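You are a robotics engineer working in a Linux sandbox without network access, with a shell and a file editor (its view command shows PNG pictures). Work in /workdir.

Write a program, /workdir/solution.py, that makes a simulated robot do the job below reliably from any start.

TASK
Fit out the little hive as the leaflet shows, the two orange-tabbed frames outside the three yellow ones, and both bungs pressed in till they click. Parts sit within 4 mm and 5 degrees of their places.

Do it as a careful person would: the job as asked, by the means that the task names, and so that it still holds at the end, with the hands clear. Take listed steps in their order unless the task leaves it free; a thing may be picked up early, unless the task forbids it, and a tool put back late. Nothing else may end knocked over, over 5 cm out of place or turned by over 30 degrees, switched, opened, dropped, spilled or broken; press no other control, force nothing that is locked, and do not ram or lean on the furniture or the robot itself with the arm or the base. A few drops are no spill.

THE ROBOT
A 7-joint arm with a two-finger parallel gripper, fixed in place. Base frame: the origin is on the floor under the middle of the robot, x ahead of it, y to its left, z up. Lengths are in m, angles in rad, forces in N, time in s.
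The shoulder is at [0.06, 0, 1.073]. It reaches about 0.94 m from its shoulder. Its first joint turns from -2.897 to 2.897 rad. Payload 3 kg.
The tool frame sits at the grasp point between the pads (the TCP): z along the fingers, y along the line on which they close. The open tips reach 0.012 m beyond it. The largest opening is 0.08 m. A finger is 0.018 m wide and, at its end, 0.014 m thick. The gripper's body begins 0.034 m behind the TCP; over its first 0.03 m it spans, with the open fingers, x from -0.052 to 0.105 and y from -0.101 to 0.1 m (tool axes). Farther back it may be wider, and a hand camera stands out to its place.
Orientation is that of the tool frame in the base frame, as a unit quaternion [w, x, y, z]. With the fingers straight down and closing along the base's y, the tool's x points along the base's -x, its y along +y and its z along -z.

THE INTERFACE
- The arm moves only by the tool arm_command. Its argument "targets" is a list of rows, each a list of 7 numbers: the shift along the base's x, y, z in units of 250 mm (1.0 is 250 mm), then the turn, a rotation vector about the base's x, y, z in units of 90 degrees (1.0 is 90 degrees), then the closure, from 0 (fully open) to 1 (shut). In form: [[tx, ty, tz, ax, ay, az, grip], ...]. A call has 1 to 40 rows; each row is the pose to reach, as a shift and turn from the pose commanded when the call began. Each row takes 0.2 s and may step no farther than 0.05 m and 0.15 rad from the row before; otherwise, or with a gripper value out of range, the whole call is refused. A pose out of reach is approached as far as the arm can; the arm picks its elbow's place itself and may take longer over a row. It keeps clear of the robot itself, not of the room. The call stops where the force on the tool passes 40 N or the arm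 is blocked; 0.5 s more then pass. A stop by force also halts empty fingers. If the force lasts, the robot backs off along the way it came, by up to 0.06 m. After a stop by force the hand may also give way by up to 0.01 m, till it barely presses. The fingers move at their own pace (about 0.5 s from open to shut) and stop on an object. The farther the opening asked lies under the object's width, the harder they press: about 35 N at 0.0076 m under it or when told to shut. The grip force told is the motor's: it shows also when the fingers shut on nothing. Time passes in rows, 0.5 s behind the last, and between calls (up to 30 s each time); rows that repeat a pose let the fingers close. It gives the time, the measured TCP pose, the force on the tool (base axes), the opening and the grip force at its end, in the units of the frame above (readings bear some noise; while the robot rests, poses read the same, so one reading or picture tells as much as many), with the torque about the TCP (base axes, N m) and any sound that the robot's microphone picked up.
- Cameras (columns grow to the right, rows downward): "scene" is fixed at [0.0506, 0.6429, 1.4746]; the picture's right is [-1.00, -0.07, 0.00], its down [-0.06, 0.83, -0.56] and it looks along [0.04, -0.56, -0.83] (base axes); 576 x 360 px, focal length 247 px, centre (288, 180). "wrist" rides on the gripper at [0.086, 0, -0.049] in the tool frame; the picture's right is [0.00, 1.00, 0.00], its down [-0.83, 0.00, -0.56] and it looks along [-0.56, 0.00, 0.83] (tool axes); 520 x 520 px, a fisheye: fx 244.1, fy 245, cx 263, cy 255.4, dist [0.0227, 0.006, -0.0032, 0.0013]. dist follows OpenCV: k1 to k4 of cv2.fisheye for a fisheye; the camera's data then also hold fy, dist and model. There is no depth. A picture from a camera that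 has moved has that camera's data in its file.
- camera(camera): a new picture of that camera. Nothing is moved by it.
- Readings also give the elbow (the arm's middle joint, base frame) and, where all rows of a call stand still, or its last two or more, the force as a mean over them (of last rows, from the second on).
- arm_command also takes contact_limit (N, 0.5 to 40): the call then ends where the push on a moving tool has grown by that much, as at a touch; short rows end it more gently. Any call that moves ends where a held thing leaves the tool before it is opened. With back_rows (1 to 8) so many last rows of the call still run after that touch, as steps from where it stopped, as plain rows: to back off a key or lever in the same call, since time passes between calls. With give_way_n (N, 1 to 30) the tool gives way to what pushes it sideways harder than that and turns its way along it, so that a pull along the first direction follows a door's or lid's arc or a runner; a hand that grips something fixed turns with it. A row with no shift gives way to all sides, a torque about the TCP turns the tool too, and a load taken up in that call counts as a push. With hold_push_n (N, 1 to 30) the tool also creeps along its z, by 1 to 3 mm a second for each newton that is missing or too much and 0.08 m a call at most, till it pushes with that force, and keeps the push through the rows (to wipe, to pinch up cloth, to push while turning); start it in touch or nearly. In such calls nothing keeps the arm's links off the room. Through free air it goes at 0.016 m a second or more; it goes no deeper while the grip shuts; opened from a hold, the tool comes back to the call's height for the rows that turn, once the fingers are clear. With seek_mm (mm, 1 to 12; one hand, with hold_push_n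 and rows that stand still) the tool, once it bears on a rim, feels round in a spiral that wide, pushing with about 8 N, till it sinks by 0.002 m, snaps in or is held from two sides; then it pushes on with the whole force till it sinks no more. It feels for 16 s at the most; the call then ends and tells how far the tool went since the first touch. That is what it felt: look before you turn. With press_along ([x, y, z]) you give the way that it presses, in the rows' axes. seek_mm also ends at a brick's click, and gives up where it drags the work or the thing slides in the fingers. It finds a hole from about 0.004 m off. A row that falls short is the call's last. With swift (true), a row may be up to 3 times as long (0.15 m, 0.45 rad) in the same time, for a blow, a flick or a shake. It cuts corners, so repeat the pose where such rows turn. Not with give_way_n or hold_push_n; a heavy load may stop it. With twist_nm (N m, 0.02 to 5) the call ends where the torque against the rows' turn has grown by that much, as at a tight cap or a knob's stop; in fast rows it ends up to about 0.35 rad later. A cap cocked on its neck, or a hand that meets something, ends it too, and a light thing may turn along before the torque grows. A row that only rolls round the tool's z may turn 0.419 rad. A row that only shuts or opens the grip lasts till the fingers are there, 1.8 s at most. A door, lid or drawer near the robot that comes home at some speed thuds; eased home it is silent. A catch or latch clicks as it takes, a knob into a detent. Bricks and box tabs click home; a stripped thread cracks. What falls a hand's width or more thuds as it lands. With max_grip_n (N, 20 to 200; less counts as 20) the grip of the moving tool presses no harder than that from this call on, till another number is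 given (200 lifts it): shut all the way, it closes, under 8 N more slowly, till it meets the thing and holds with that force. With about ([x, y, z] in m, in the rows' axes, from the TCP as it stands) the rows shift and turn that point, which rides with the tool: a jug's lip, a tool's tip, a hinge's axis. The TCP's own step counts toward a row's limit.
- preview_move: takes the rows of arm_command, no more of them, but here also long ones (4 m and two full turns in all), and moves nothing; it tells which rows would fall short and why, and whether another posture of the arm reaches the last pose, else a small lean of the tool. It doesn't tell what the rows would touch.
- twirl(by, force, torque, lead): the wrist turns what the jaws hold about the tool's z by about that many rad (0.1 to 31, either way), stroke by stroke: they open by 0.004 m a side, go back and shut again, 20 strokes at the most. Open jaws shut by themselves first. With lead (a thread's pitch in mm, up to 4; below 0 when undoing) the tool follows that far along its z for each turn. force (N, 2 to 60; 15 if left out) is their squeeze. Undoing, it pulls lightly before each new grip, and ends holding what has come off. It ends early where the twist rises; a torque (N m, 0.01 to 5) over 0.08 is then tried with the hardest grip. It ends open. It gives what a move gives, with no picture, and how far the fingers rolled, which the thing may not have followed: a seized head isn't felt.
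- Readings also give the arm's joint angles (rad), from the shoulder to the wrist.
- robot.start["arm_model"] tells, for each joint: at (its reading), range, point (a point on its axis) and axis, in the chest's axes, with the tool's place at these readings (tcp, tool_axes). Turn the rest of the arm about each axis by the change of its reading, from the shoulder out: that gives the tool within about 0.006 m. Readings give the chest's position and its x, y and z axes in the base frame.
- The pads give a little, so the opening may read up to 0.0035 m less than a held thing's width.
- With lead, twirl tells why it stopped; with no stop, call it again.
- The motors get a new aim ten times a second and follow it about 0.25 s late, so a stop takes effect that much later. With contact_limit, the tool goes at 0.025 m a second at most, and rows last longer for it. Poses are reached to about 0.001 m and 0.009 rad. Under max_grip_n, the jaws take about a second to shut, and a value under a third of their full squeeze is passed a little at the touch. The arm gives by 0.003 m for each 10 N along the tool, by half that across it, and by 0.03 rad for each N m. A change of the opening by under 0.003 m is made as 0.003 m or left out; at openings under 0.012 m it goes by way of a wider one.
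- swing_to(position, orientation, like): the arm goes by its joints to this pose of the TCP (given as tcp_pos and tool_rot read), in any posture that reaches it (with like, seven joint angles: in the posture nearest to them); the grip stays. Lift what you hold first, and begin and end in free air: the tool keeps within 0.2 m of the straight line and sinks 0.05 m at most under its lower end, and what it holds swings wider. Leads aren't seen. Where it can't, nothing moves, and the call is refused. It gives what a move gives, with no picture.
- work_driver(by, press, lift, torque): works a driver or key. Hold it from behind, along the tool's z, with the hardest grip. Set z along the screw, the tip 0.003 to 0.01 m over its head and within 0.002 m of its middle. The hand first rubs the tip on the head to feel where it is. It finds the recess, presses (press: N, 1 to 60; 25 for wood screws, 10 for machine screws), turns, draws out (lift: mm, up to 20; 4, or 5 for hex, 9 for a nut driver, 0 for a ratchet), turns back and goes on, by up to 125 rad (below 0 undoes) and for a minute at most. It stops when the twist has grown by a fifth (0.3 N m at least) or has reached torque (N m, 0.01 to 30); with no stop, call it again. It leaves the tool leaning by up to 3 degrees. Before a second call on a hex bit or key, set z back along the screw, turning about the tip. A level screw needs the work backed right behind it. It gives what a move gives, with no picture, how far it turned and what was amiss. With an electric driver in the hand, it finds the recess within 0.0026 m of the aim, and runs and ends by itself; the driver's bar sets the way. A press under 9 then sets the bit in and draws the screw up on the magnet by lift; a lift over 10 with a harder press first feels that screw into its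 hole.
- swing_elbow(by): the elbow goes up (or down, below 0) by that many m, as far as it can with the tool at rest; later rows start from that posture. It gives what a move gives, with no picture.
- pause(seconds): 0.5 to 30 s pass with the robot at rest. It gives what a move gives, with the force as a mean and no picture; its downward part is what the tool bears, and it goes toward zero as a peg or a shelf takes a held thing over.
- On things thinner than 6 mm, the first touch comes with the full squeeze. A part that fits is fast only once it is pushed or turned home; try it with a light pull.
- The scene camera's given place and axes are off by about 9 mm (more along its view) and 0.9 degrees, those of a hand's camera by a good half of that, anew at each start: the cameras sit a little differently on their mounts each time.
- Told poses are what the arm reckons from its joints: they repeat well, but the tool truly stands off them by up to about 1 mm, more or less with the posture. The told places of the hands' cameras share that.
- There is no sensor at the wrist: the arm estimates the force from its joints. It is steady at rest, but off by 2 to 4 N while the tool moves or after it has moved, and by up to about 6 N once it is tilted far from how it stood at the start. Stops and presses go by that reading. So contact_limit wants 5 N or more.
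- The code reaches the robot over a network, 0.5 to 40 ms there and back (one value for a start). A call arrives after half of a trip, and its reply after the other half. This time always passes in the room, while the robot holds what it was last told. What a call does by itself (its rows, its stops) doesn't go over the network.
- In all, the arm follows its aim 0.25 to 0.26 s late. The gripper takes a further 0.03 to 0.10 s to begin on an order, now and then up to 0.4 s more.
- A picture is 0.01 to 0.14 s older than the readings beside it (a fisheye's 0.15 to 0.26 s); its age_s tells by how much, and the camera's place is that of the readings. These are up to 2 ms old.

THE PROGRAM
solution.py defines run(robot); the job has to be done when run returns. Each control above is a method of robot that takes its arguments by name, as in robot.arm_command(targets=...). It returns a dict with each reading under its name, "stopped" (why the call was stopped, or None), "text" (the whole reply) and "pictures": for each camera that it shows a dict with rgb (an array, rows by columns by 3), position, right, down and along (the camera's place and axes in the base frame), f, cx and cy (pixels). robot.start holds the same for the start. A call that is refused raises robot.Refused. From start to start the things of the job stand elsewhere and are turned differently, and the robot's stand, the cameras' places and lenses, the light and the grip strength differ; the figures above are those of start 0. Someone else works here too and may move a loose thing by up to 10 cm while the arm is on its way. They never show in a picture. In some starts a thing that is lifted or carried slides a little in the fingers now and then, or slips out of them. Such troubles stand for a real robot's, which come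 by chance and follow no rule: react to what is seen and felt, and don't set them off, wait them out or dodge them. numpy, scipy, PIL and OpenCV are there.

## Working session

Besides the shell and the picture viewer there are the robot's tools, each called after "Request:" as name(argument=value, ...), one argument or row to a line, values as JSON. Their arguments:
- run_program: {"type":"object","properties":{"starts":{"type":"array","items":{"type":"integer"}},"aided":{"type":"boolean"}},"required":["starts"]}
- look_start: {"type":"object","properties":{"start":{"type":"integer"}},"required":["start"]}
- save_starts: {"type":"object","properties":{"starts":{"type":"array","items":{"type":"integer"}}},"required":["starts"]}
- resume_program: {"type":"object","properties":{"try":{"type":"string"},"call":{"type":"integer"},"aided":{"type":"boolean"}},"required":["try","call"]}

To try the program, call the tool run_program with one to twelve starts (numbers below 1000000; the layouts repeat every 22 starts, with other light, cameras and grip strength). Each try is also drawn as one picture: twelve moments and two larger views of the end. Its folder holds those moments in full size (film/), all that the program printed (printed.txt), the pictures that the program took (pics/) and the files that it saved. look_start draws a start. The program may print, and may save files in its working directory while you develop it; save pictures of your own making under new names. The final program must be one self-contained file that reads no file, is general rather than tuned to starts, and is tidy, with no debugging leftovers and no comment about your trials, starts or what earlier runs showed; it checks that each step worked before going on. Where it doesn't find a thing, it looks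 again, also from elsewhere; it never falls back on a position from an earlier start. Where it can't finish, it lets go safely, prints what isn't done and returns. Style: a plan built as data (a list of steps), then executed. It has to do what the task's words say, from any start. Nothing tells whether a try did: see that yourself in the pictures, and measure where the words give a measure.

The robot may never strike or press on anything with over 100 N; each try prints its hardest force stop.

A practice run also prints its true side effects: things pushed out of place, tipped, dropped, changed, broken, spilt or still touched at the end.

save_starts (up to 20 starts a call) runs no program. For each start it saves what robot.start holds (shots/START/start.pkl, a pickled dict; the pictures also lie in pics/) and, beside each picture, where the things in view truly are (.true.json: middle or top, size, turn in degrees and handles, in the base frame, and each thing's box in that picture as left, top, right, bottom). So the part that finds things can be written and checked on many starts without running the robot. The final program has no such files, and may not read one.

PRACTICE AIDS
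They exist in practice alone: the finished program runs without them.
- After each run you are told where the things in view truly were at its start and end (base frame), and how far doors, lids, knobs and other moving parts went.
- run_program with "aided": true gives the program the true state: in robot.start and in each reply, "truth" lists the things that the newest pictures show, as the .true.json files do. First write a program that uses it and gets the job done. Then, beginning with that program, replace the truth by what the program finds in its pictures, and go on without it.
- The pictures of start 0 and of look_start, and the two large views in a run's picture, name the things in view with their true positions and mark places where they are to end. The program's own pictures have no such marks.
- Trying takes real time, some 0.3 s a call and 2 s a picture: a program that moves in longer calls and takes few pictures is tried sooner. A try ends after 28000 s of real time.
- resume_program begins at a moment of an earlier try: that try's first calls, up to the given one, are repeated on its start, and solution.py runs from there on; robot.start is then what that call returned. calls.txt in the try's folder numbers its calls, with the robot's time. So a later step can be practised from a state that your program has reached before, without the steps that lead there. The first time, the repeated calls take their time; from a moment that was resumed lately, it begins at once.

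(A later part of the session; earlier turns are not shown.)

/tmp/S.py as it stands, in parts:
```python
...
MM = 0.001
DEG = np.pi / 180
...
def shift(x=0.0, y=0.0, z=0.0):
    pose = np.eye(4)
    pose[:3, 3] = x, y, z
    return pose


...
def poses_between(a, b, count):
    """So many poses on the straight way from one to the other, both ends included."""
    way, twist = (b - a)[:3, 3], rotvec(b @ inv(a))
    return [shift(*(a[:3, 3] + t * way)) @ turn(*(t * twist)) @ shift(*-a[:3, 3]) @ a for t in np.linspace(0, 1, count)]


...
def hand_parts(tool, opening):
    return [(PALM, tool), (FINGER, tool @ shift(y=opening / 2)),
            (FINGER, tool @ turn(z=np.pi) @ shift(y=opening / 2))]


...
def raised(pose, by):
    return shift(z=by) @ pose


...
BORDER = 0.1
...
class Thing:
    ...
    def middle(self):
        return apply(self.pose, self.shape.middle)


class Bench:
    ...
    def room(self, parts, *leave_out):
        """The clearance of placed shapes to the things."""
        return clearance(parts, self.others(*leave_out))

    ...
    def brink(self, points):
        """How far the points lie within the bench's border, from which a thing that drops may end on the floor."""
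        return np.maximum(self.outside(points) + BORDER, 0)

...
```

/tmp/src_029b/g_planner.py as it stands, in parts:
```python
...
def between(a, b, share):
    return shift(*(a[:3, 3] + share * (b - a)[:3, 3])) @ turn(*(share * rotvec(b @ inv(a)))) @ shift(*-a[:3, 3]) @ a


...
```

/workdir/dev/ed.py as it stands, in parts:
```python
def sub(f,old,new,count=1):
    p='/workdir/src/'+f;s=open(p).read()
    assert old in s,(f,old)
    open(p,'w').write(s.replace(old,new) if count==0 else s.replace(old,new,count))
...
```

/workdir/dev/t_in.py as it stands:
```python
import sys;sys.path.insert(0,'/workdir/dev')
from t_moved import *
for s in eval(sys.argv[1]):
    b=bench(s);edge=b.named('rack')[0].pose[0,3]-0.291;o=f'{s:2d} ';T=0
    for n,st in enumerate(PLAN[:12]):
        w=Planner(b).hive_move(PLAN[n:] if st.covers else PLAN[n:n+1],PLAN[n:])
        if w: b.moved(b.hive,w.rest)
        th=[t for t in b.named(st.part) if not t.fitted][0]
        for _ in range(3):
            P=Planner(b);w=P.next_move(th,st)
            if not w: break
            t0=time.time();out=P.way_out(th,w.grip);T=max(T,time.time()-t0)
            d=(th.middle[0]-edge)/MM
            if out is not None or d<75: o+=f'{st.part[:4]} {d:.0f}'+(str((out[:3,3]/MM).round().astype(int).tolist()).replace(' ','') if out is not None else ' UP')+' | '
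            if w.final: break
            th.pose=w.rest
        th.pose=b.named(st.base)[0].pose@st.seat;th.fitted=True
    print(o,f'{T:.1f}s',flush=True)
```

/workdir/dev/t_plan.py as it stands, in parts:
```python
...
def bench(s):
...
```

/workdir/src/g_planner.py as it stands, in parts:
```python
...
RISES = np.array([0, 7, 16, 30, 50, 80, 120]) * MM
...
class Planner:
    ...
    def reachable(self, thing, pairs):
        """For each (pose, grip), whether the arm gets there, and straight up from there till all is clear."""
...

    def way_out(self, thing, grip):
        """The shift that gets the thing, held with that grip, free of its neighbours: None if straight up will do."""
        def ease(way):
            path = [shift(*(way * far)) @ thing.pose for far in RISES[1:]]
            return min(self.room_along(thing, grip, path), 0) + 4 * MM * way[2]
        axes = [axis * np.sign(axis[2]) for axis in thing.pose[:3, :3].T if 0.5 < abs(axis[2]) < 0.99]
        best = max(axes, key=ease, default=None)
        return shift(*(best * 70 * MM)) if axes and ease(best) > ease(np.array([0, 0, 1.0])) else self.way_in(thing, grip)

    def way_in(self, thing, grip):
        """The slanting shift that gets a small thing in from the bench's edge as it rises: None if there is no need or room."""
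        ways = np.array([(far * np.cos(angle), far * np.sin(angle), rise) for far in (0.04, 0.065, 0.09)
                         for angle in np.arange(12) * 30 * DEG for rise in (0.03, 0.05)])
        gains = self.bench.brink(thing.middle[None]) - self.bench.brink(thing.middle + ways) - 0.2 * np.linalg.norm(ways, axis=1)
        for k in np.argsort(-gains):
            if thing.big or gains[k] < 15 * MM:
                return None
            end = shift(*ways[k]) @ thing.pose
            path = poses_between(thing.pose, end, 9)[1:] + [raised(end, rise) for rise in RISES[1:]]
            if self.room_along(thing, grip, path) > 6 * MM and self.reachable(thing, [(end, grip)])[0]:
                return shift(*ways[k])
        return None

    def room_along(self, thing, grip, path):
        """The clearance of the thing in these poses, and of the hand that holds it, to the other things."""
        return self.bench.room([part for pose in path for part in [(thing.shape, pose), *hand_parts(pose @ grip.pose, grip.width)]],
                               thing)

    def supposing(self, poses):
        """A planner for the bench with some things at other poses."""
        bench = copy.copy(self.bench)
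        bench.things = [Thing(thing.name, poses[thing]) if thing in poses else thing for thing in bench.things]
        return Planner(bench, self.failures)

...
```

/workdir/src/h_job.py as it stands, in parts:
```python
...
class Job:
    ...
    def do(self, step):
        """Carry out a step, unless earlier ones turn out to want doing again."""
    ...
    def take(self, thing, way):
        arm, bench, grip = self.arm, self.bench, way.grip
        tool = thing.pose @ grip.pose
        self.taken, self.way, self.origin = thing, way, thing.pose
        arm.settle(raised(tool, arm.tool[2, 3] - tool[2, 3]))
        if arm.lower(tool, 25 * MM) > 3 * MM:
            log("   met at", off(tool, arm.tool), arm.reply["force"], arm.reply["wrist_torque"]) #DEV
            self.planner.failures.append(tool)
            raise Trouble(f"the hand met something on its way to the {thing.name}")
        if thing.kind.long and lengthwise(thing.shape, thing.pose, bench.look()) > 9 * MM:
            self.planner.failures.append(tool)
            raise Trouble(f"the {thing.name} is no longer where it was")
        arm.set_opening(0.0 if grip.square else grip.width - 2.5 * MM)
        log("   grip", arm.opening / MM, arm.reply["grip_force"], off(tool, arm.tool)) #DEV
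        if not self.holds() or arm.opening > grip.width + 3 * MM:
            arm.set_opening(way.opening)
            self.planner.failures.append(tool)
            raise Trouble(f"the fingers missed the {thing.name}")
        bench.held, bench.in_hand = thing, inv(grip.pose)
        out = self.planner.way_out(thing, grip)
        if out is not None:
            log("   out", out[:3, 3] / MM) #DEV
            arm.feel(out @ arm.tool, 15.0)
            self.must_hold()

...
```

View /workdir/dev/m.png

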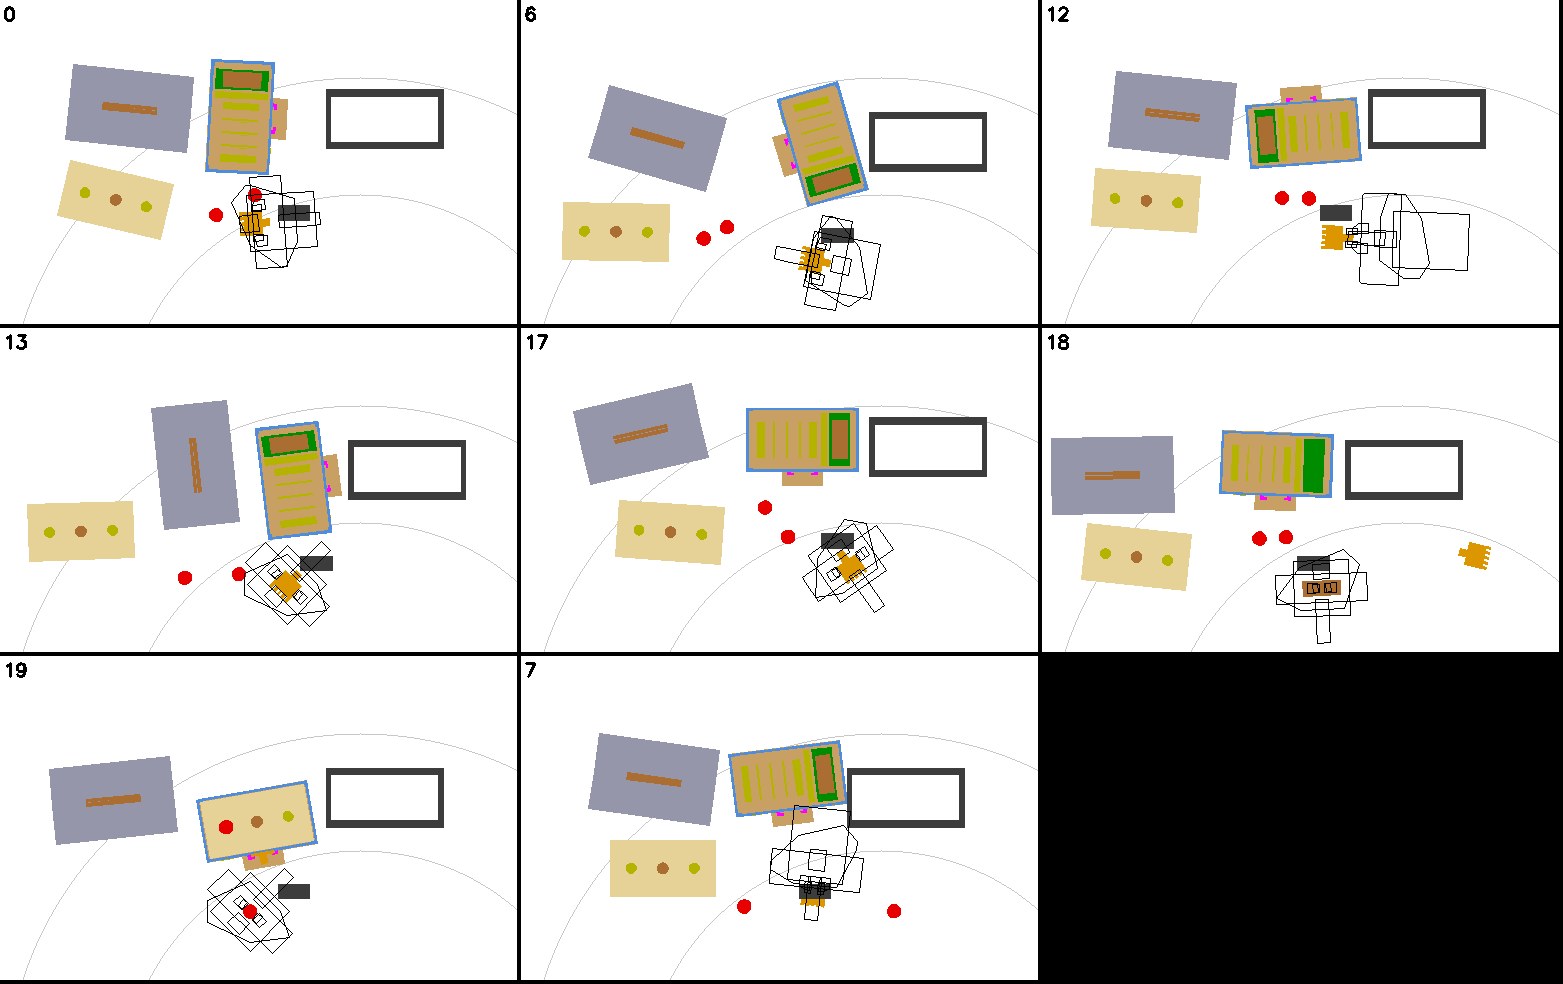

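```bash
cd /workdir && export OMP_NUM_THREADS=1 OPENBLAS_NUM_THREADS=1 && cat > /tmp/e.py <<'E'
import sys; sys.path.insert(0,'/workdir/dev')
from ed import *
between('g_planner.py','    def way_out(self','    def supposing(','''    def way_out(self, thing, grip):
        """The shifts, one after the other, with which the held thing leaves its place: none if straight up will do."""
        def ease(way):
            path = [shift(*(way * far)) @ thing.pose for far in RISES[1:]]
            return min(self.room_along(thing, grip, path), 0) + 4 * MM * way[2]
        axes = [axis * np.sign(axis[2]) for axis in thing.pose[:3, :3].T if 0.5 < abs(axis[2]) < 0.99]
        best = max(axes, key=ease, default=None)
        if axes and ease(best) > ease(np.array([0, 0, 1.0])):
            return [shift(*(best * 70 * MM))]
        return [] if thing.big else self.way_in(thing, grip)

    def way_in(self, thing, grip):
        """The shifts that get a thing in from the bench's edge as it rises, over low things; none without need or room."""
        def gain(option):
            lift, way = option
            before, after = self.bench.brink(np.array([thing.middle, thing.middle + way]))
            return before - after - 0.2 * np.linalg.norm(way) - 0.3 * lift
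        options = [(lift, np.array([far * np.cos(angle), far * np.sin(angle), rise])) for lift in (0, 0.035)
                   for far in (0.03, 0.06, 0.09) for angle in np.arange(12) * 30 * DEG for rise in (0.03, 0.06)]
        for lift, way in sorted((option for option in options if gain(option) > 5 * MM), key=gain, reverse=True):
            start = raised(thing.pose, lift)
            end = shift(*way) @ start
            path = poses_between(start, end, 9)[1:] + [raised(end, rise) for rise in RISES[1:]]
            if self.room_along(thing, grip, path) > 6 * MM and self.reachable(thing, [(end, grip)])[0]:
                return [shift(z=lift), shift(*way)] if lift else [shift(*way)]
        return []

    def room_along(self, thing, grip, path):
        """The clearance of the thing in these poses, and of the hand that holds it, to the other things."""
        hands = [part for pose in path for part in hand_parts(pose @ grip.pose, grip.width)]
        return self.bench.room([(thing.shape, pose) for pose in path] + hands, thing)

''')
sub('h_job.py','''        out = self.planner.way_out(thing, grip)
        if out is not None:
''','''        for out in self.planner.way_out(thing, grip):
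''')
E
python3 /tmp/e.py; sed -i 's/if out is not None or d<75:.*/if out or d<75: o+=f"{st.part[:4]} {d:.0f}"+(str([(x[:3,3]\/MM).round().astype(int).tolist() for x in out]).replace(" ","") if out else " UP")+" | "/' dev/t_in.py
(timeout 400 python3 dev/t_in.py '[0,2,3,4,5,6,7,8,9,10]' > /tmp/i_a.txt 2>&1 & timeout 400 python3 dev/t_in.py 'range(11,22)' > /tmp/i_b.txt 2>&1; wait); cat /tmp/i_a.txt /tmp/i_b.txt; grep -n -A8 "for out in" src/h_job.py
```

```text
 0 floa 105[[0,0,35],[78,45,60]] | gate 60 UP | gate 116[[52,-30,30]] | bung 78[[0,0,35],[60,0,60]] |  0.6s
 2 floa 165[[0,90,30]] | gate 59[[60,0,30]] | bung 27[[90,0,30]] | bung 65[[78,45,30]] |  0.3s
 3 floa 71[[45,78,30]] | gate 75[[26,-15,30]] | bung 18[[0,0,35],[90,0,60]] | bung 68[[52,-30,30]] |  0.3s
 4 feed 139[[15,26,30]] | floa 135[[30,52,30]] | gate 88[[60,0,60]] | gate 106[[26,15,30]] |  0.4s
 5 feed 158[[0,90,30]] | gate 103[[30,-52,30]] | bung 57[[78,45,60]] | bung 34[[0,0,35],[90,0,60]] |  0.3s
 6 feed 119[[60,0,60]] | floa 166[[0,90,30]] | gate 27[[0,0,35],[52,-30,60]] | bung 76[[60,0,30]] |  0.4s
 7 feed 110[[26,-15,30]] | floa 123[[45,78,30]] | gate 74[[0,0,35],[60,0,30]] | bung 49[[90,0,30]] | bung 39[[78,45,30]] |  0.3s
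 8 feed 180[[0,90,30]] | floa 410[[-26,15,30]] | gate 126[[60,0,30]] | gate 56[[78,-45,30]] | crow 72 UP | bung 125[[52,30,30]] | bung 134[[45,78,60]] |  0.3s
 9 feed 114[[30,52,30]] | floa 147[[45,78,30]] | gate 96[[30,0,30]] | bung 96[[60,0,30]] |  0.4s
10 feed 99[[52,30,30]] | floa 155[[0,90,30]] | gate 18[[0,0,35],[78,45,60]] | gate 66[[26,-15,30]] |  0.3s
11 feed 349[[0,0,35],[-15,26,60]] | floa 95[[78,45,30]] | gate 117[[26,15,30]] | gate 126[[26,-15,30]] | bung 72[[0,0,35],[45,78,60]] |  0.9s
12 floa 122[[0,0,35],[45,78,30]] | gate 28[[0,0,35],[90,0,60]] |  0.3s
13 feed 179[[15,26,30]] | floa 103[[52,30,60]] | gate 38[[0,0,35],[52,30,60]] | gate 66[[0,0,35],[45,78,60]] | bung 59[[60,0,30]] | bung 51[[78,-45,30]] |  0.4s
14 floa 141[[0,0,35],[30,52,30]] | gate 36[[0,0,35],[78,45,60]] | bung 60[[0,0,35],[60,0,30]] |  0.5s
15 feed 73[[52,-30,60]] | gate 54[[78,45,60]] |  0.4s
16 feed 124[[26,-15,30]] | floa 106[[45,78,60]] | gate 39[[60,0,30]] | bung 67[[30,52,60]] |  0.4s
17 floa 76[[45,78,30]] | gate 30[[0,0,35],[60,0,30]] |  0.3s
18 feed 116[[15,26,30]] | floa 28[[0,0,35],[90,0,30]] | gate 101[[0,0,35],[45,78,60]] | gate 126[[15,26,30]] |  0.3s
19 floa 170[[0,60,60]] | gate 155[[0,0,35],[30,52,30]] | gate 126[[30,0,30]] | bung 63[[0,0,35],[60,0,60]] | bung 38[[0,0,35],[30,0,60]] |  0.9s
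20 floa 148[[30,52,30]] | gate 20[[78,45,30]] | bung 99[[26,15,30]] | bung 343[[-26,-15,30]] |  0.3s
21 feed 127[[45,78,30]] | bung 71[[0,0,35],[60,0,60]] | bung 111[[60,0,30]] |  1.0s
158:        for out in self.planner.way_out(thing, grip):
159-            log("   out", out[:3, 3] / MM) #DEV
160-            arm.feel(out @ arm.tool, 15.0)
161-            self.must_hold()
162-
163-    def carry_over(self, goal):
164-        """Bring the held thing straight above the goal, and look at it there."""
165-        self.bench.go_to(self.bench.above(raised(goal @ inv(self.bench.in_hand), 20 * MM)))
166-        self.must_hold()
```

```bash
cd /workdir && export OMP_NUM_THREADS=1 OPENBLAS_NUM_THREADS=1 && cat > /tmp/e.py <<'E'
import sys; sys.path.insert(0,'/workdir/dev')
from ed import *
sub('g_planner.py','''        return [] if thing.big else self.way_in(thing, grip)
''','''        return self.way_in(thing, grip) if not thing.big and self.bench.brink(thing.middle[None])[0] > BORDER / 2 else []
''')
sub('g_planner.py','over low things; none without need or room."""','over low things; none if there is no room."""')
E
python3 /tmp/e.py
(timeout 400 python3 dev/t_in.py '[0,2,3,4,5,6,7,8,9,10]' > /tmp/i_a.txt 2>&1 & timeout 400 python3 dev/t_in.py 'range(11,22)' > /tmp/i_b.txt 2>&1; wait); cat /tmp/i_a.txt /tmp/i_b.txt; python3 dev/build.py final; python3 dev/lint.py; python3 dev/build.py; rm -rf /tmp/src_045; cp -r src /tmp/src_045
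```

```text
 0 floa 105[[0,0,35],[78,45,60]] | gate 60 UP | bung 78[[0,0,35],[60,0,60]] |  0.6s
 2 floa 165[[0,90,30]] | gate 59[[60,0,30]] | bung 27[[90,0,30]] | bung 65[[78,45,30]] |  0.3s
 3 floa 71[[45,78,30]] | bung 18[[0,0,35],[90,0,60]] | bung 68 UP |  0.3s
 4 floa 135[[30,52,30]] | gate 88[[60,0,60]] |  0.3s
 5 feed 158[[0,90,30]] | bung 57[[78,45,60]] | bung 34[[0,0,35],[90,0,60]] |  0.1s
 6 feed 119[[60,0,60]] | floa 166[[0,90,30]] | gate 27[[0,0,35],[52,-30,60]] |  0.4s
 7 floa 123[[45,78,30]] | gate 74[[0,0,35],[60,0,30]] | bung 49[[90,0,30]] | bung 39[[78,45,30]] |  0.3s
 8 feed 180[[0,90,30]] | floa 410[[-26,15,30]] | gate 56[[78,-45,30]] | crow 72 UP | bung 125[[52,30,30]] | bung 134[[45,78,60]] |  0.3s
 9 floa 147[[45,78,30]] | bung 96[[60,0,30]] |  0.4s
10 floa 155[[0,90,30]] | gate 18[[0,0,35],[78,45,60]] | gate 66 UP |  0.3s
11 feed 349[[0,0,35],[-15,26,60]] | floa 95[[78,45,30]] | bung 72[[0,0,35],[45,78,60]] |  0.9s
12 floa 122[[0,0,35],[45,78,30]] | gate 28[[0,0,35],[90,0,60]] |  0.3s
13 feed 179[[15,26,30]] | floa 103[[52,30,60]] | gate 38[[0,0,35],[52,30,60]] | gate 66[[0,0,35],[45,78,60]] | bung 59[[60,0,30]] | bung 51[[78,-45,30]] |  0.4s
14 floa 141[[0,0,35],[30,52,30]] | gate 36[[0,0,35],[78,45,60]] | bung 60 UP |  0.2s
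15 feed 73 UP | gate 54[[78,45,60]] |  0.4s
16 floa 106[[45,78,60]] | gate 39[[60,0,30]] | bung 67 UP |  0.0s
17 floa 76[[45,78,30]] | gate 30[[0,0,35],[60,0,30]] |  0.3s
18 floa 28[[0,0,35],[90,0,30]] | gate 101[[0,0,35],[45,78,60]] |  0.1s
19 floa 170[[0,60,60]] | gate 155[[0,0,35],[30,52,30]] | gate 126[[30,0,30]] | bung 63[[0,0,35],[60,0,60]] | bung 38[[0,0,35],[30,0,60]] |  1.0s
20 floa 148[[30,52,30]] | gate 20[[78,45,30]] |  0.3s
21 feed 127[[45,78,30]] | bung 71[[0,0,35],[60,0,60]] | bung 111[[60,0,30]] |  0.4s
2303 lines
unused def run
attrs never read []
unused local __init__ solid
sus 712 # log(red/green), log(blue/green) and log(green), each against the table's; then how much they vary.
sus 737 light = np.log(view.image.mean(2) + 8)
sus 740 logs = np.log((view.image / table_rgb + 0.05) / 1.05)
2328 lines
```

Request:
run_program(
  starts=[120,123,124,125,126,127,128,129,130,131],
  aided=false,
)

```text
start 120: the program ran to its end; ended at 849 s after 424 calls; force stops 0; side effects: none; picture: runs/045_start120/film.png
truly, at the start (base frame, m): hive box middle [0.687, 0.232, 0.805], turned -127.0 degrees; full comb frame middle [0.705, -0.074, 0.797], turned -90.0 degrees; wax sheet frame middle [0.705, 0.04, 0.797], turned -90.0 degrees; wax sheet frame middle [0.705, -0.036, 0.797], turned -90.0 degrees; wax sheet frame middle [0.705, -0.15, 0.797], turned -90.0 degrees; full comb frame middle [0.705, -0.112, 0.797], turned -90.0 degrees; queen excluder grid middle [0.705, 0.002, 0.794], turned -90.0 degrees; green feeder middle [0.513, 0.032, 0.766], turned 103.0 degrees; cork float middle [0.569, -0.07, 0.763], turned 33.0 degrees; entrance gate middle [0.432, 0.153, 0.752], turned 123.0 degrees; crown board middle [0.499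, 0.544, 0.754], turned -89.0 degrees; hive roof middle [0.713, 0.55, 0.777], turned -81.0 degrees; red bung middle [0.503, 0.383, 0.751], turned -56.0 degrees; red bung middle [0.501, 0.315, 0.751], turned -105.0 degrees
truly, at the end (base frame, m): hive box middle [0.687, 0.231, 0.805], turned -127.0 degrees; hive roof middle [0.701, 0.221, 0.896], turned -127.0 degrees; hive leaflet middle [0.985, 0.411, 0.873], turned -85.0 degrees
float in the feeder: stopped in row 9: the held thing left the tool; the commanded pose is now the measured one
The hive is fitted out.

start 123: the program ran to its end; ended at 887 s after 432 calls; force stops 0; side effects: none; picture: runs/045_start123/film.png
truly, at the start (base frame, m): hive box middle [0.683, 0.132, 0.805], turned 7.0 degrees; full comb frame middle [0.705, -0.124, 0.797], turned -90.0 degrees; wax sheet frame middle [0.705, -0.01, 0.797], turned -90.0 degrees; wax sheet frame middle [0.705, -0.086, 0.797], turned -90.0 degrees; wax sheet frame middle [0.705, -0.2, 0.797], turned -90.0 degrees; full comb frame middle [0.705, -0.162, 0.797], turned -90.0 degrees; queen excluder grid middle [0.705, -0.048, 0.794], turned -90.0 degrees; green feeder middle [0.593, -0.262, 0.766], turned -2.0 degrees; cork float middle [0.517, -0.048, 0.763], turned -107.0 degrees; entrance gate middle [0.452, 0.159, 0.752], turned 45.0 degrees; crown board middle [0.568, 0.62, 0.754], turned 92.0 degrees; hive roof middle [0.715, 0.366, 0.777], turned 6.0 degrees; red bung middle [0.473, 0.269, 0.751], turned -59.0 degrees; red bung middle [0.465, 0.389, 0.751], turned 129.0 degrees
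truly, at the end (base frame, m): hive box middle [0.686, 0.132, 0.805], turned 7.0 degrees; hive roof middle [0.684, 0.148, 0.896], turned -173.0 degrees; hive leaflet middle [0.993, 0.418, 0.873], turned -90.0 degrees
second bung pressed in: the fingers missed the bung
roof on top: stopped in row 15: the held thing left the tool; the commanded pose is now the measured one
The hive is fitted out.

start 124: the program ran to its end; ended at 794 s after 381 calls; force stops 0; side effects: none; picture: runs/045_start124/film.png
truly, at the start (base frame, m): hive box middle [0.786, 0.211, 0.805], turned -96.0 degrees; full comb frame middle [0.805, -0.124, 0.797], turned -90.0 degrees; wax sheet frame middle [0.805, -0.01, 0.797], turned -90.0 degrees; wax sheet frame middle [0.805, -0.086, 0.797], turned -90.0 degrees; wax sheet frame middle [0.805, -0.2, 0.797], turned -90.0 degrees; full comb frame middle [0.805, -0.162, 0.797], turned -90.0 degrees; queen excluder grid middle [0.805, -0.048, 0.794], turned -90.0 degrees; green feeder middle [0.667, 0.014, 0.766], turned -66.0 degrees; cork float middle [0.655, -0.125, 0.763], turned 140.0 degrees; entrance gate middle [0.55, -0.026, 0.752], turned 55.0 degrees; crown board middle [0.615, 0.51, 0.754], turned -90.0 degrees; hive roof middle [0.789, 0.52, 0.777], turned -95.0 degrees; red bung middle [0.611, 0.226, 0.751], turned 19.0 degrees; red bung middle [0.574, 0.158, 0.751], turned 60.0 degrees
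truly, at the end (base frame, m): hive box middle [0.786, 0.211, 0.805], turned -96.0 degrees; entrance gate middle [0.719, 0.218, 0.787], turned -96.0 degrees; hive roof middle [0.802, 0.21, 0.896], turned 84.0 degrees; hive leaflet middle [1.037, 0.386, 0.873], turned -99.0 degrees
The hive is fitted out.

start 125: the program ran to its end; ended at 859 s after 363 calls; force stops 0; side effects: none; picture: runs/045_start125/film.png
truly, at the start (base frame, m): hive box middle [0.703, 0.192, 0.805], turned -177.0 degrees; full comb frame middle [0.705, -0.124, 0.797], turned -90.0 degrees; wax sheet frame middle [0.705, -0.01, 0.797], turned -90.0 degrees; wax sheet frame middle [0.705, -0.086, 0.797], turned -90.0 degrees; wax sheet frame middle [0.705, -0.2, 0.797], turned -90.0 degrees; full comb frame middle [0.705, -0.162, 0.797], turned -90.0 degrees; queen excluder grid middle [0.705, -0.048, 0.794], turned -90.0 degrees; green feeder middle [0.487, -0.008, 0.766], turned -102.0 degrees; cork float middle [0.591, -0.073, 0.763], turned 10.0 degrees; entrance gate middle [0.468, -0.129, 0.752], turned 59.0 degrees; crown board middle [0.502, 0.458, 0.754], turned -94.0 degrees; hive roof middle [0.704, 0.543, 0.777], turned -100.0 degrees; red bung middle [0.525, 0.169, 0.751], turned 31.0 degrees; red bung middle [0.586, 0.014, 0.751], turned 100.0 degrees
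truly, at the end (base frame, m): hive box middle [0.702, 0.192, 0.805], turned -176.0 degrees; full comb frame middle [0.68, 0.175, 0.813], turned 4.0 degrees; wax sheet frame middle [0.709, 0.177, 0.813], turned -176.0 degrees; wax sheet frame middle [0.738, 0.178, 0.813], turned -176.0 degrees; wax sheet frame middle [0.767, 0.181, 0.813], turned -176.0 degrees; full comb frame middle [0.796, 0.182, 0.813], turned 4.0 degrees; queen excluder grid middle [0.616, 0.076, 0.79], turned -87.0 degrees; green feeder middle [0.487, -0.008, 0.766], turned -102.0 degrees; cork float middle [0.591, -0.073, 0.763], turned 10.0 degrees; entrance gate middle [0.468, -0.129, 0.752], turned 59.0 degrees; crown board middle [0.502, 0.458, 0.754], turned -94.0 degrees; hive roof middle [0.704, 0.543, 0.777], turned -100.0 degrees; red bung middle [0.525, 0.169, 0.751], turned 31.0 degrees; red bung middle [0.586, 0.014, 0.751], turned 100.0 degrees; hive leaflet middle [0.975, 0.381, 0.873], turned -94.0 degrees
grid beside the frames: stopped in row 27: the held thing left the tool; the commanded pose is now the measured one
No swing: it found no way there; nothing moved
grid beside the frames: the grid is not to be seen
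No swing: it found no way there; nothing moved
Stopped: the grid is not to be seen.
Not done: grid beside the frames; feeder behind the grid; float in the feeder; gate in front of the entrance; crown board on the hive; first bung pressed in; second bung pressed in; roof on top.

start 126: the program ran to its end; ended at 809 s after 374 calls; force stops 0; side effects: none; picture: runs/045_start126/film.png
truly, at the start (base frame, m): hive box middle [0.675, 0.208, 0.805], turned -173.0 degrees; full comb frame middle [0.705, -0.074, 0.797], turned -90.0 degrees; wax sheet frame middle [0.705, 0.04, 0.797], turned -90.0 degrees; wax sheet frame middle [0.705, -0.036, 0.797], turned -90.0 degrees; wax sheet frame middle [0.705, -0.15, 0.797], turned -90.0 degrees; full comb frame middle [0.705, -0.112, 0.797], turned -90.0 degrees; queen excluder grid middle [0.705, 0.002, 0.794], turned -90.0 degrees; green feeder middle [0.538, -0.006, 0.766], turned 45.0 degrees; cork float middle [0.52, -0.189, 0.763], turned -74.0 degrees; entrance gate middle [0.453, 0.386, 0.752], turned 61.0 degrees; crown board middle [0.497, 0.562, 0.754], turned -90.0 degrees; hive roof middle [0.699, 0.584, 0.777], turned -73.0 degrees; red bung middle [0.481, 0.271, 0.751], turned 5.0 degrees; red bung middle [0.698, 0.394, 0.751], turned -18.0 degrees
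truly, at the end (base frame, m): hive box middle [0.675, 0.208, 0.805], turned -173.0 degrees; entrance gate middle [0.667, 0.275, 0.787], turned -173.0 degrees; hive roof middle [0.679, 0.191, 0.896], turned -173.0 degrees
The hive is fitted out.

start 127: the program ran to its end; ended at 876 s after 424 calls; force stops 0; side effects: none; picture: runs/045_start127/film.png
truly, at the start (base frame, m): hive box middle [0.756, 0.174, 0.805], turned -90.0 degrees; full comb frame middle [0.755, -0.124, 0.797], turned -90.0 degrees; wax sheet frame middle [0.755, -0.01, 0.797], turned -90.0 degrees; wax sheet frame middle [0.755, -0.086, 0.797], turned -90.0 degrees; wax sheet frame middle [0.755, -0.2, 0.797], turned -90.0 degrees; full comb frame middle [0.755, -0.162, 0.797], turned -90.0 degrees; queen excluder grid middle [0.755, -0.048, 0.794], turned -90.0 degrees; green feeder middle [0.611, -0.05, 0.766], turned -46.0 degrees; cork float middle [0.54, -0.251, 0.763], turned -81.0 degrees; entrance gate middle [0.494, 0.072, 0.749], turned 125.0 degrees; crown board middle [0.566, 0.468, 0.754], turned -94.0 degrees; hive roof middle [0.784, 0.534, 0.777], turned -77.0 degrees; red bung middle [0.621, 0.258, 0.751], turned -39.0 degrees; red bung middle [0.556, 0.207, 0.751], turned -9.0 degrees
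truly, at the end (base frame, m): hive box middle [0.757, 0.174, 0.805], turned -90.0 degrees; entrance gate middle [0.689, 0.174, 0.787], turned -90.0 degrees; hive roof middle [0.773, 0.175, 0.896], turned 90.0 degrees; hive leaflet middle [1.026, 0.446, 0.873], turned -91.0 degrees
gate in front of the entrance: stopped in row 5: the held thing left the tool; the commanded pose is now the measured one
first bung pressed in: the fingers missed the bung
The hive is fitted out.

start 128: the program ran to its end; ended at 740 s after 365 calls; force stops 0; side effects: none; picture: runs/045_start128/film.png
truly, at the start (base frame, m): hive box middle [0.701, 0.279, 0.805], turned -92.0 degrees; full comb frame middle [0.705, -0.024, 0.797], turned -90.0 degrees; wax sheet frame middle [0.705, 0.09, 0.797], turned -90.0 degrees; wax sheet frame middle [0.705, 0.014, 0.797], turned -90.0 degrees; wax sheet frame middle [0.705, -0.1, 0.797], turned -90.0 degrees; full comb frame middle [0.705, -0.062, 0.797], turned -90.0 degrees; queen excluder grid middle [0.705, 0.052, 0.794], turned -90.0 degrees; green feeder middle [0.53, 0.021, 0.766], turned -153.0 degrees; cork float middle [0.442, 0.178, 0.763], turned 2.0 degrees; entrance gate middle [0.515, -0.16, 0.752], turned 168.0 degrees; crown board middle [0.511, 0.59, 0.754], turned -96.0 degrees; hive roof middle [0.692, 0.643, 0.777], turned -89.0 degrees; red bung middle [0.552, 0.317, 0.751], turned 156.0 degrees; red bung middle [0.555, 0.258, 0.751], turned 118.0 degrees
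truly, at the end (base frame, m): hive box middle [0.701, 0.277, 0.805], turned -91.0 degrees; entrance gate middle [0.633, 0.278, 0.787], turned -91.0 degrees; hive roof middle [0.717, 0.276, 0.896], turned -91.0 degrees; hive leaflet middle [0.952, 0.456, 0.873], turned -80.0 degrees
The hive is fitted out.

start 129: the program ran to its end; ended at 721 s after 353 calls; force stops 0; side effects: none; picture: runs/045_start129/film.png
truly, at the start (base frame, m): hive box middle [0.636, 0.226, 0.805], turned -80.0 degrees; full comb frame middle [0.705, -0.074, 0.797], turned -90.0 degrees; wax sheet frame middle [0.705, 0.04, 0.797], turned -90.0 degrees; wax sheet frame middle [0.705, -0.036, 0.797], turned -90.0 degrees; wax sheet frame middle [0.705, -0.15, 0.797], turned -90.0 degrees; full comb frame middle [0.705, -0.112, 0.797], turned -90.0 degrees; queen excluder grid middle [0.705, 0.002, 0.794], turned -90.0 degrees; green feeder middle [0.57, 0.017, 0.766], turned 83.0 degrees; cork float middle [0.584, -0.182, 0.763], turned -135.0 degrees; entrance gate middle [0.569, -0.071, 0.752], turned 135.0 degrees; crown board middle [0.504, 0.561, 0.754], turned -91.0 degrees; hive roof middle [0.699, 0.548, 0.777], turned -84.0 degrees; red bung middle [0.477, 0.369, 0.751], turned -77.0 degrees; red bung middle [0.452, 0.244, 0.751], turned -135.0 degrees
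truly, at the end (base frame, m): hive box middle [0.636, 0.223, 0.805], turned -80.0 degrees; entrance gate middle [0.569, 0.212, 0.787], turned -80.0 degrees; hive roof middle [0.651, 0.226, 0.896], turned -80.0 degrees; hive leaflet middle [0.958, 0.395, 0.873], turned -79.0 degrees
The hive is fitted out.

start 130: the program ran to its end; ended at 820 s after 393 calls; force stops 0; side effects: none; picture: runs/045_start130/film.png
truly, at the start (base frame, m): hive box middle [0.558, 0.344, 0.805], turned 86.0 degrees; full comb frame middle [0.655, 0.026, 0.797], turned -90.0 degrees; wax sheet frame middle [0.655, 0.14, 0.797], turned -90.0 degrees; wax sheet frame middle [0.655, 0.064, 0.797], turned -90.0 degrees; wax sheet frame middle [0.655, -0.05, 0.797], turned -90.0 degrees; full comb frame middle [0.655, -0.012, 0.797], turned -90.0 degrees; queen excluder grid middle [0.655, 0.102, 0.794], turned -90.0 degrees; green feeder middle [0.512, 0.126, 0.766], turned -110.0 degrees; cork float middle [0.512, 0.018, 0.763], turned 0.0 degrees; entrance gate middle [0.383, 0.083, 0.752], turned 29.0 degrees; crown board middle [0.479, 0.706, 0.754], turned -84.0 degrees; hive roof middle [0.68, 0.656, 0.777], turned -101.0 degrees; red bung middle [0.463, 0.53, 0.751], turned -51.0 degrees; red bung middle [0.707, 0.337, 0.751], turned 93.0 degrees
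truly, at the end (base frame, m): hive box middle [0.559, 0.345, 0.805], turned 86.0 degrees; hive roof middle [0.543, 0.345, 0.896], turned 85.0 degrees
second bung pressed in: the fingers missed the bung
The hive is fitted out.

start 131: the program ran to its end; ended at 1179 s after 551 calls; force stops 0; side effects: none; picture: runs/045_start131/film.png
truly, at the start (base frame, m): hive box middle [0.625, 0.302, 0.805], turned 95.0 degrees; full comb frame middle [0.655, -0.024, 0.797], turned -90.0 degrees; wax sheet frame middle [0.655, 0.09, 0.797], turned -90.0 degrees; wax sheet frame middle [0.655, 0.014, 0.797], turned -90.0 degrees; wax sheet frame middle [0.655, -0.1, 0.797], turned -90.0 degrees; full comb frame middle [0.655, -0.062, 0.797], turned -90.0 degrees; queen excluder grid middle [0.655, 0.052, 0.794], turned -90.0 degrees; green feeder middle [0.491, -0.099, 0.766], turned -21.0 degrees; cork float middle [0.619, -0.176, 0.763], turned 126.0 degrees; entrance gate middle [0.479, 0.237, 0.751], turned -139.0 degrees; crown board middle [0.446, 0.622, 0.754], turned -91.0 degrees; hive roof middle [0.64, 0.598, 0.777], turned -88.0 degrees; red bung middle [0.435, 0.338, 0.751], turned -95.0 degrees; red bung middle [0.475, 0.063, 0.751], turned 90.0 degrees
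truly, at the end (base frame, m): hive box middle [0.639, 0.301, 0.805], turned 95.0 degrees; hive roof middle [0.623, 0.298, 0.896], turned -85.0 degrees; hive leaflet middle [0.873, 0.486, 0.873], turned -85.0 degrees
orange frame in slot 1: stopped in row 4: the held thing left the tool; the commanded pose is now the measured one
grid beside the frames: stopped in row 5: the held thing left the tool; the commanded pose is now the measured one
float in the feeder: stopped in row 6: the held thing left the tool; the commanded pose is now the measured one
gate in front of the entrance: stopped in row 9: the held thing left the tool; the commanded pose is now the measured one
The hive is fitted out.
```

```bash
cd /workdir; ls; ls runs | tail -15; ls runs/045_start125; cat runs/045_start125/printed.txt | tail -40; wc -l src/*
```

```text
dev
log.txt
pics
runs
shots
solution.py
src
start0
044_start118
044_start119
044_start120
044_start121
044_start122
045_start120
045_start123
045_start124
045_start125
045_start126
045_start127
045_start128
045_start129
045_start130
045_start131
calls.txt
film
film.png
log.txt
pics
printed.txt
solution.py
state0.pkl
state1.pkl
state2.pkl
state3.pkl
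state4.pkl
state5.pkl
grid beside the frames: stopped in row 27: the held thing left the tool; the commanded pose is now the measured one
No swing: it found no way there; nothing moved
grid beside the frames: the grid is not to be seen
No swing: it found no way there; nothing moved
Stopped: the grid is not to be seen.
Not done: grid beside the frames; feeder behind the grid; float in the feeder; gate in front of the entrance; crown board on the hive; first bung pressed in; second bung pressed in; roof on top.
   223 src/a_geometry.py
   224 src/b_models.py
   265 src/c_vision.py
   293 src/d_search.py
   176 src/e_arm.py
   366 src/f_bench.py
   366 src/g_planner.py
   353 src/h_job.py
    62 src/i_plan.py
  2328 total
```

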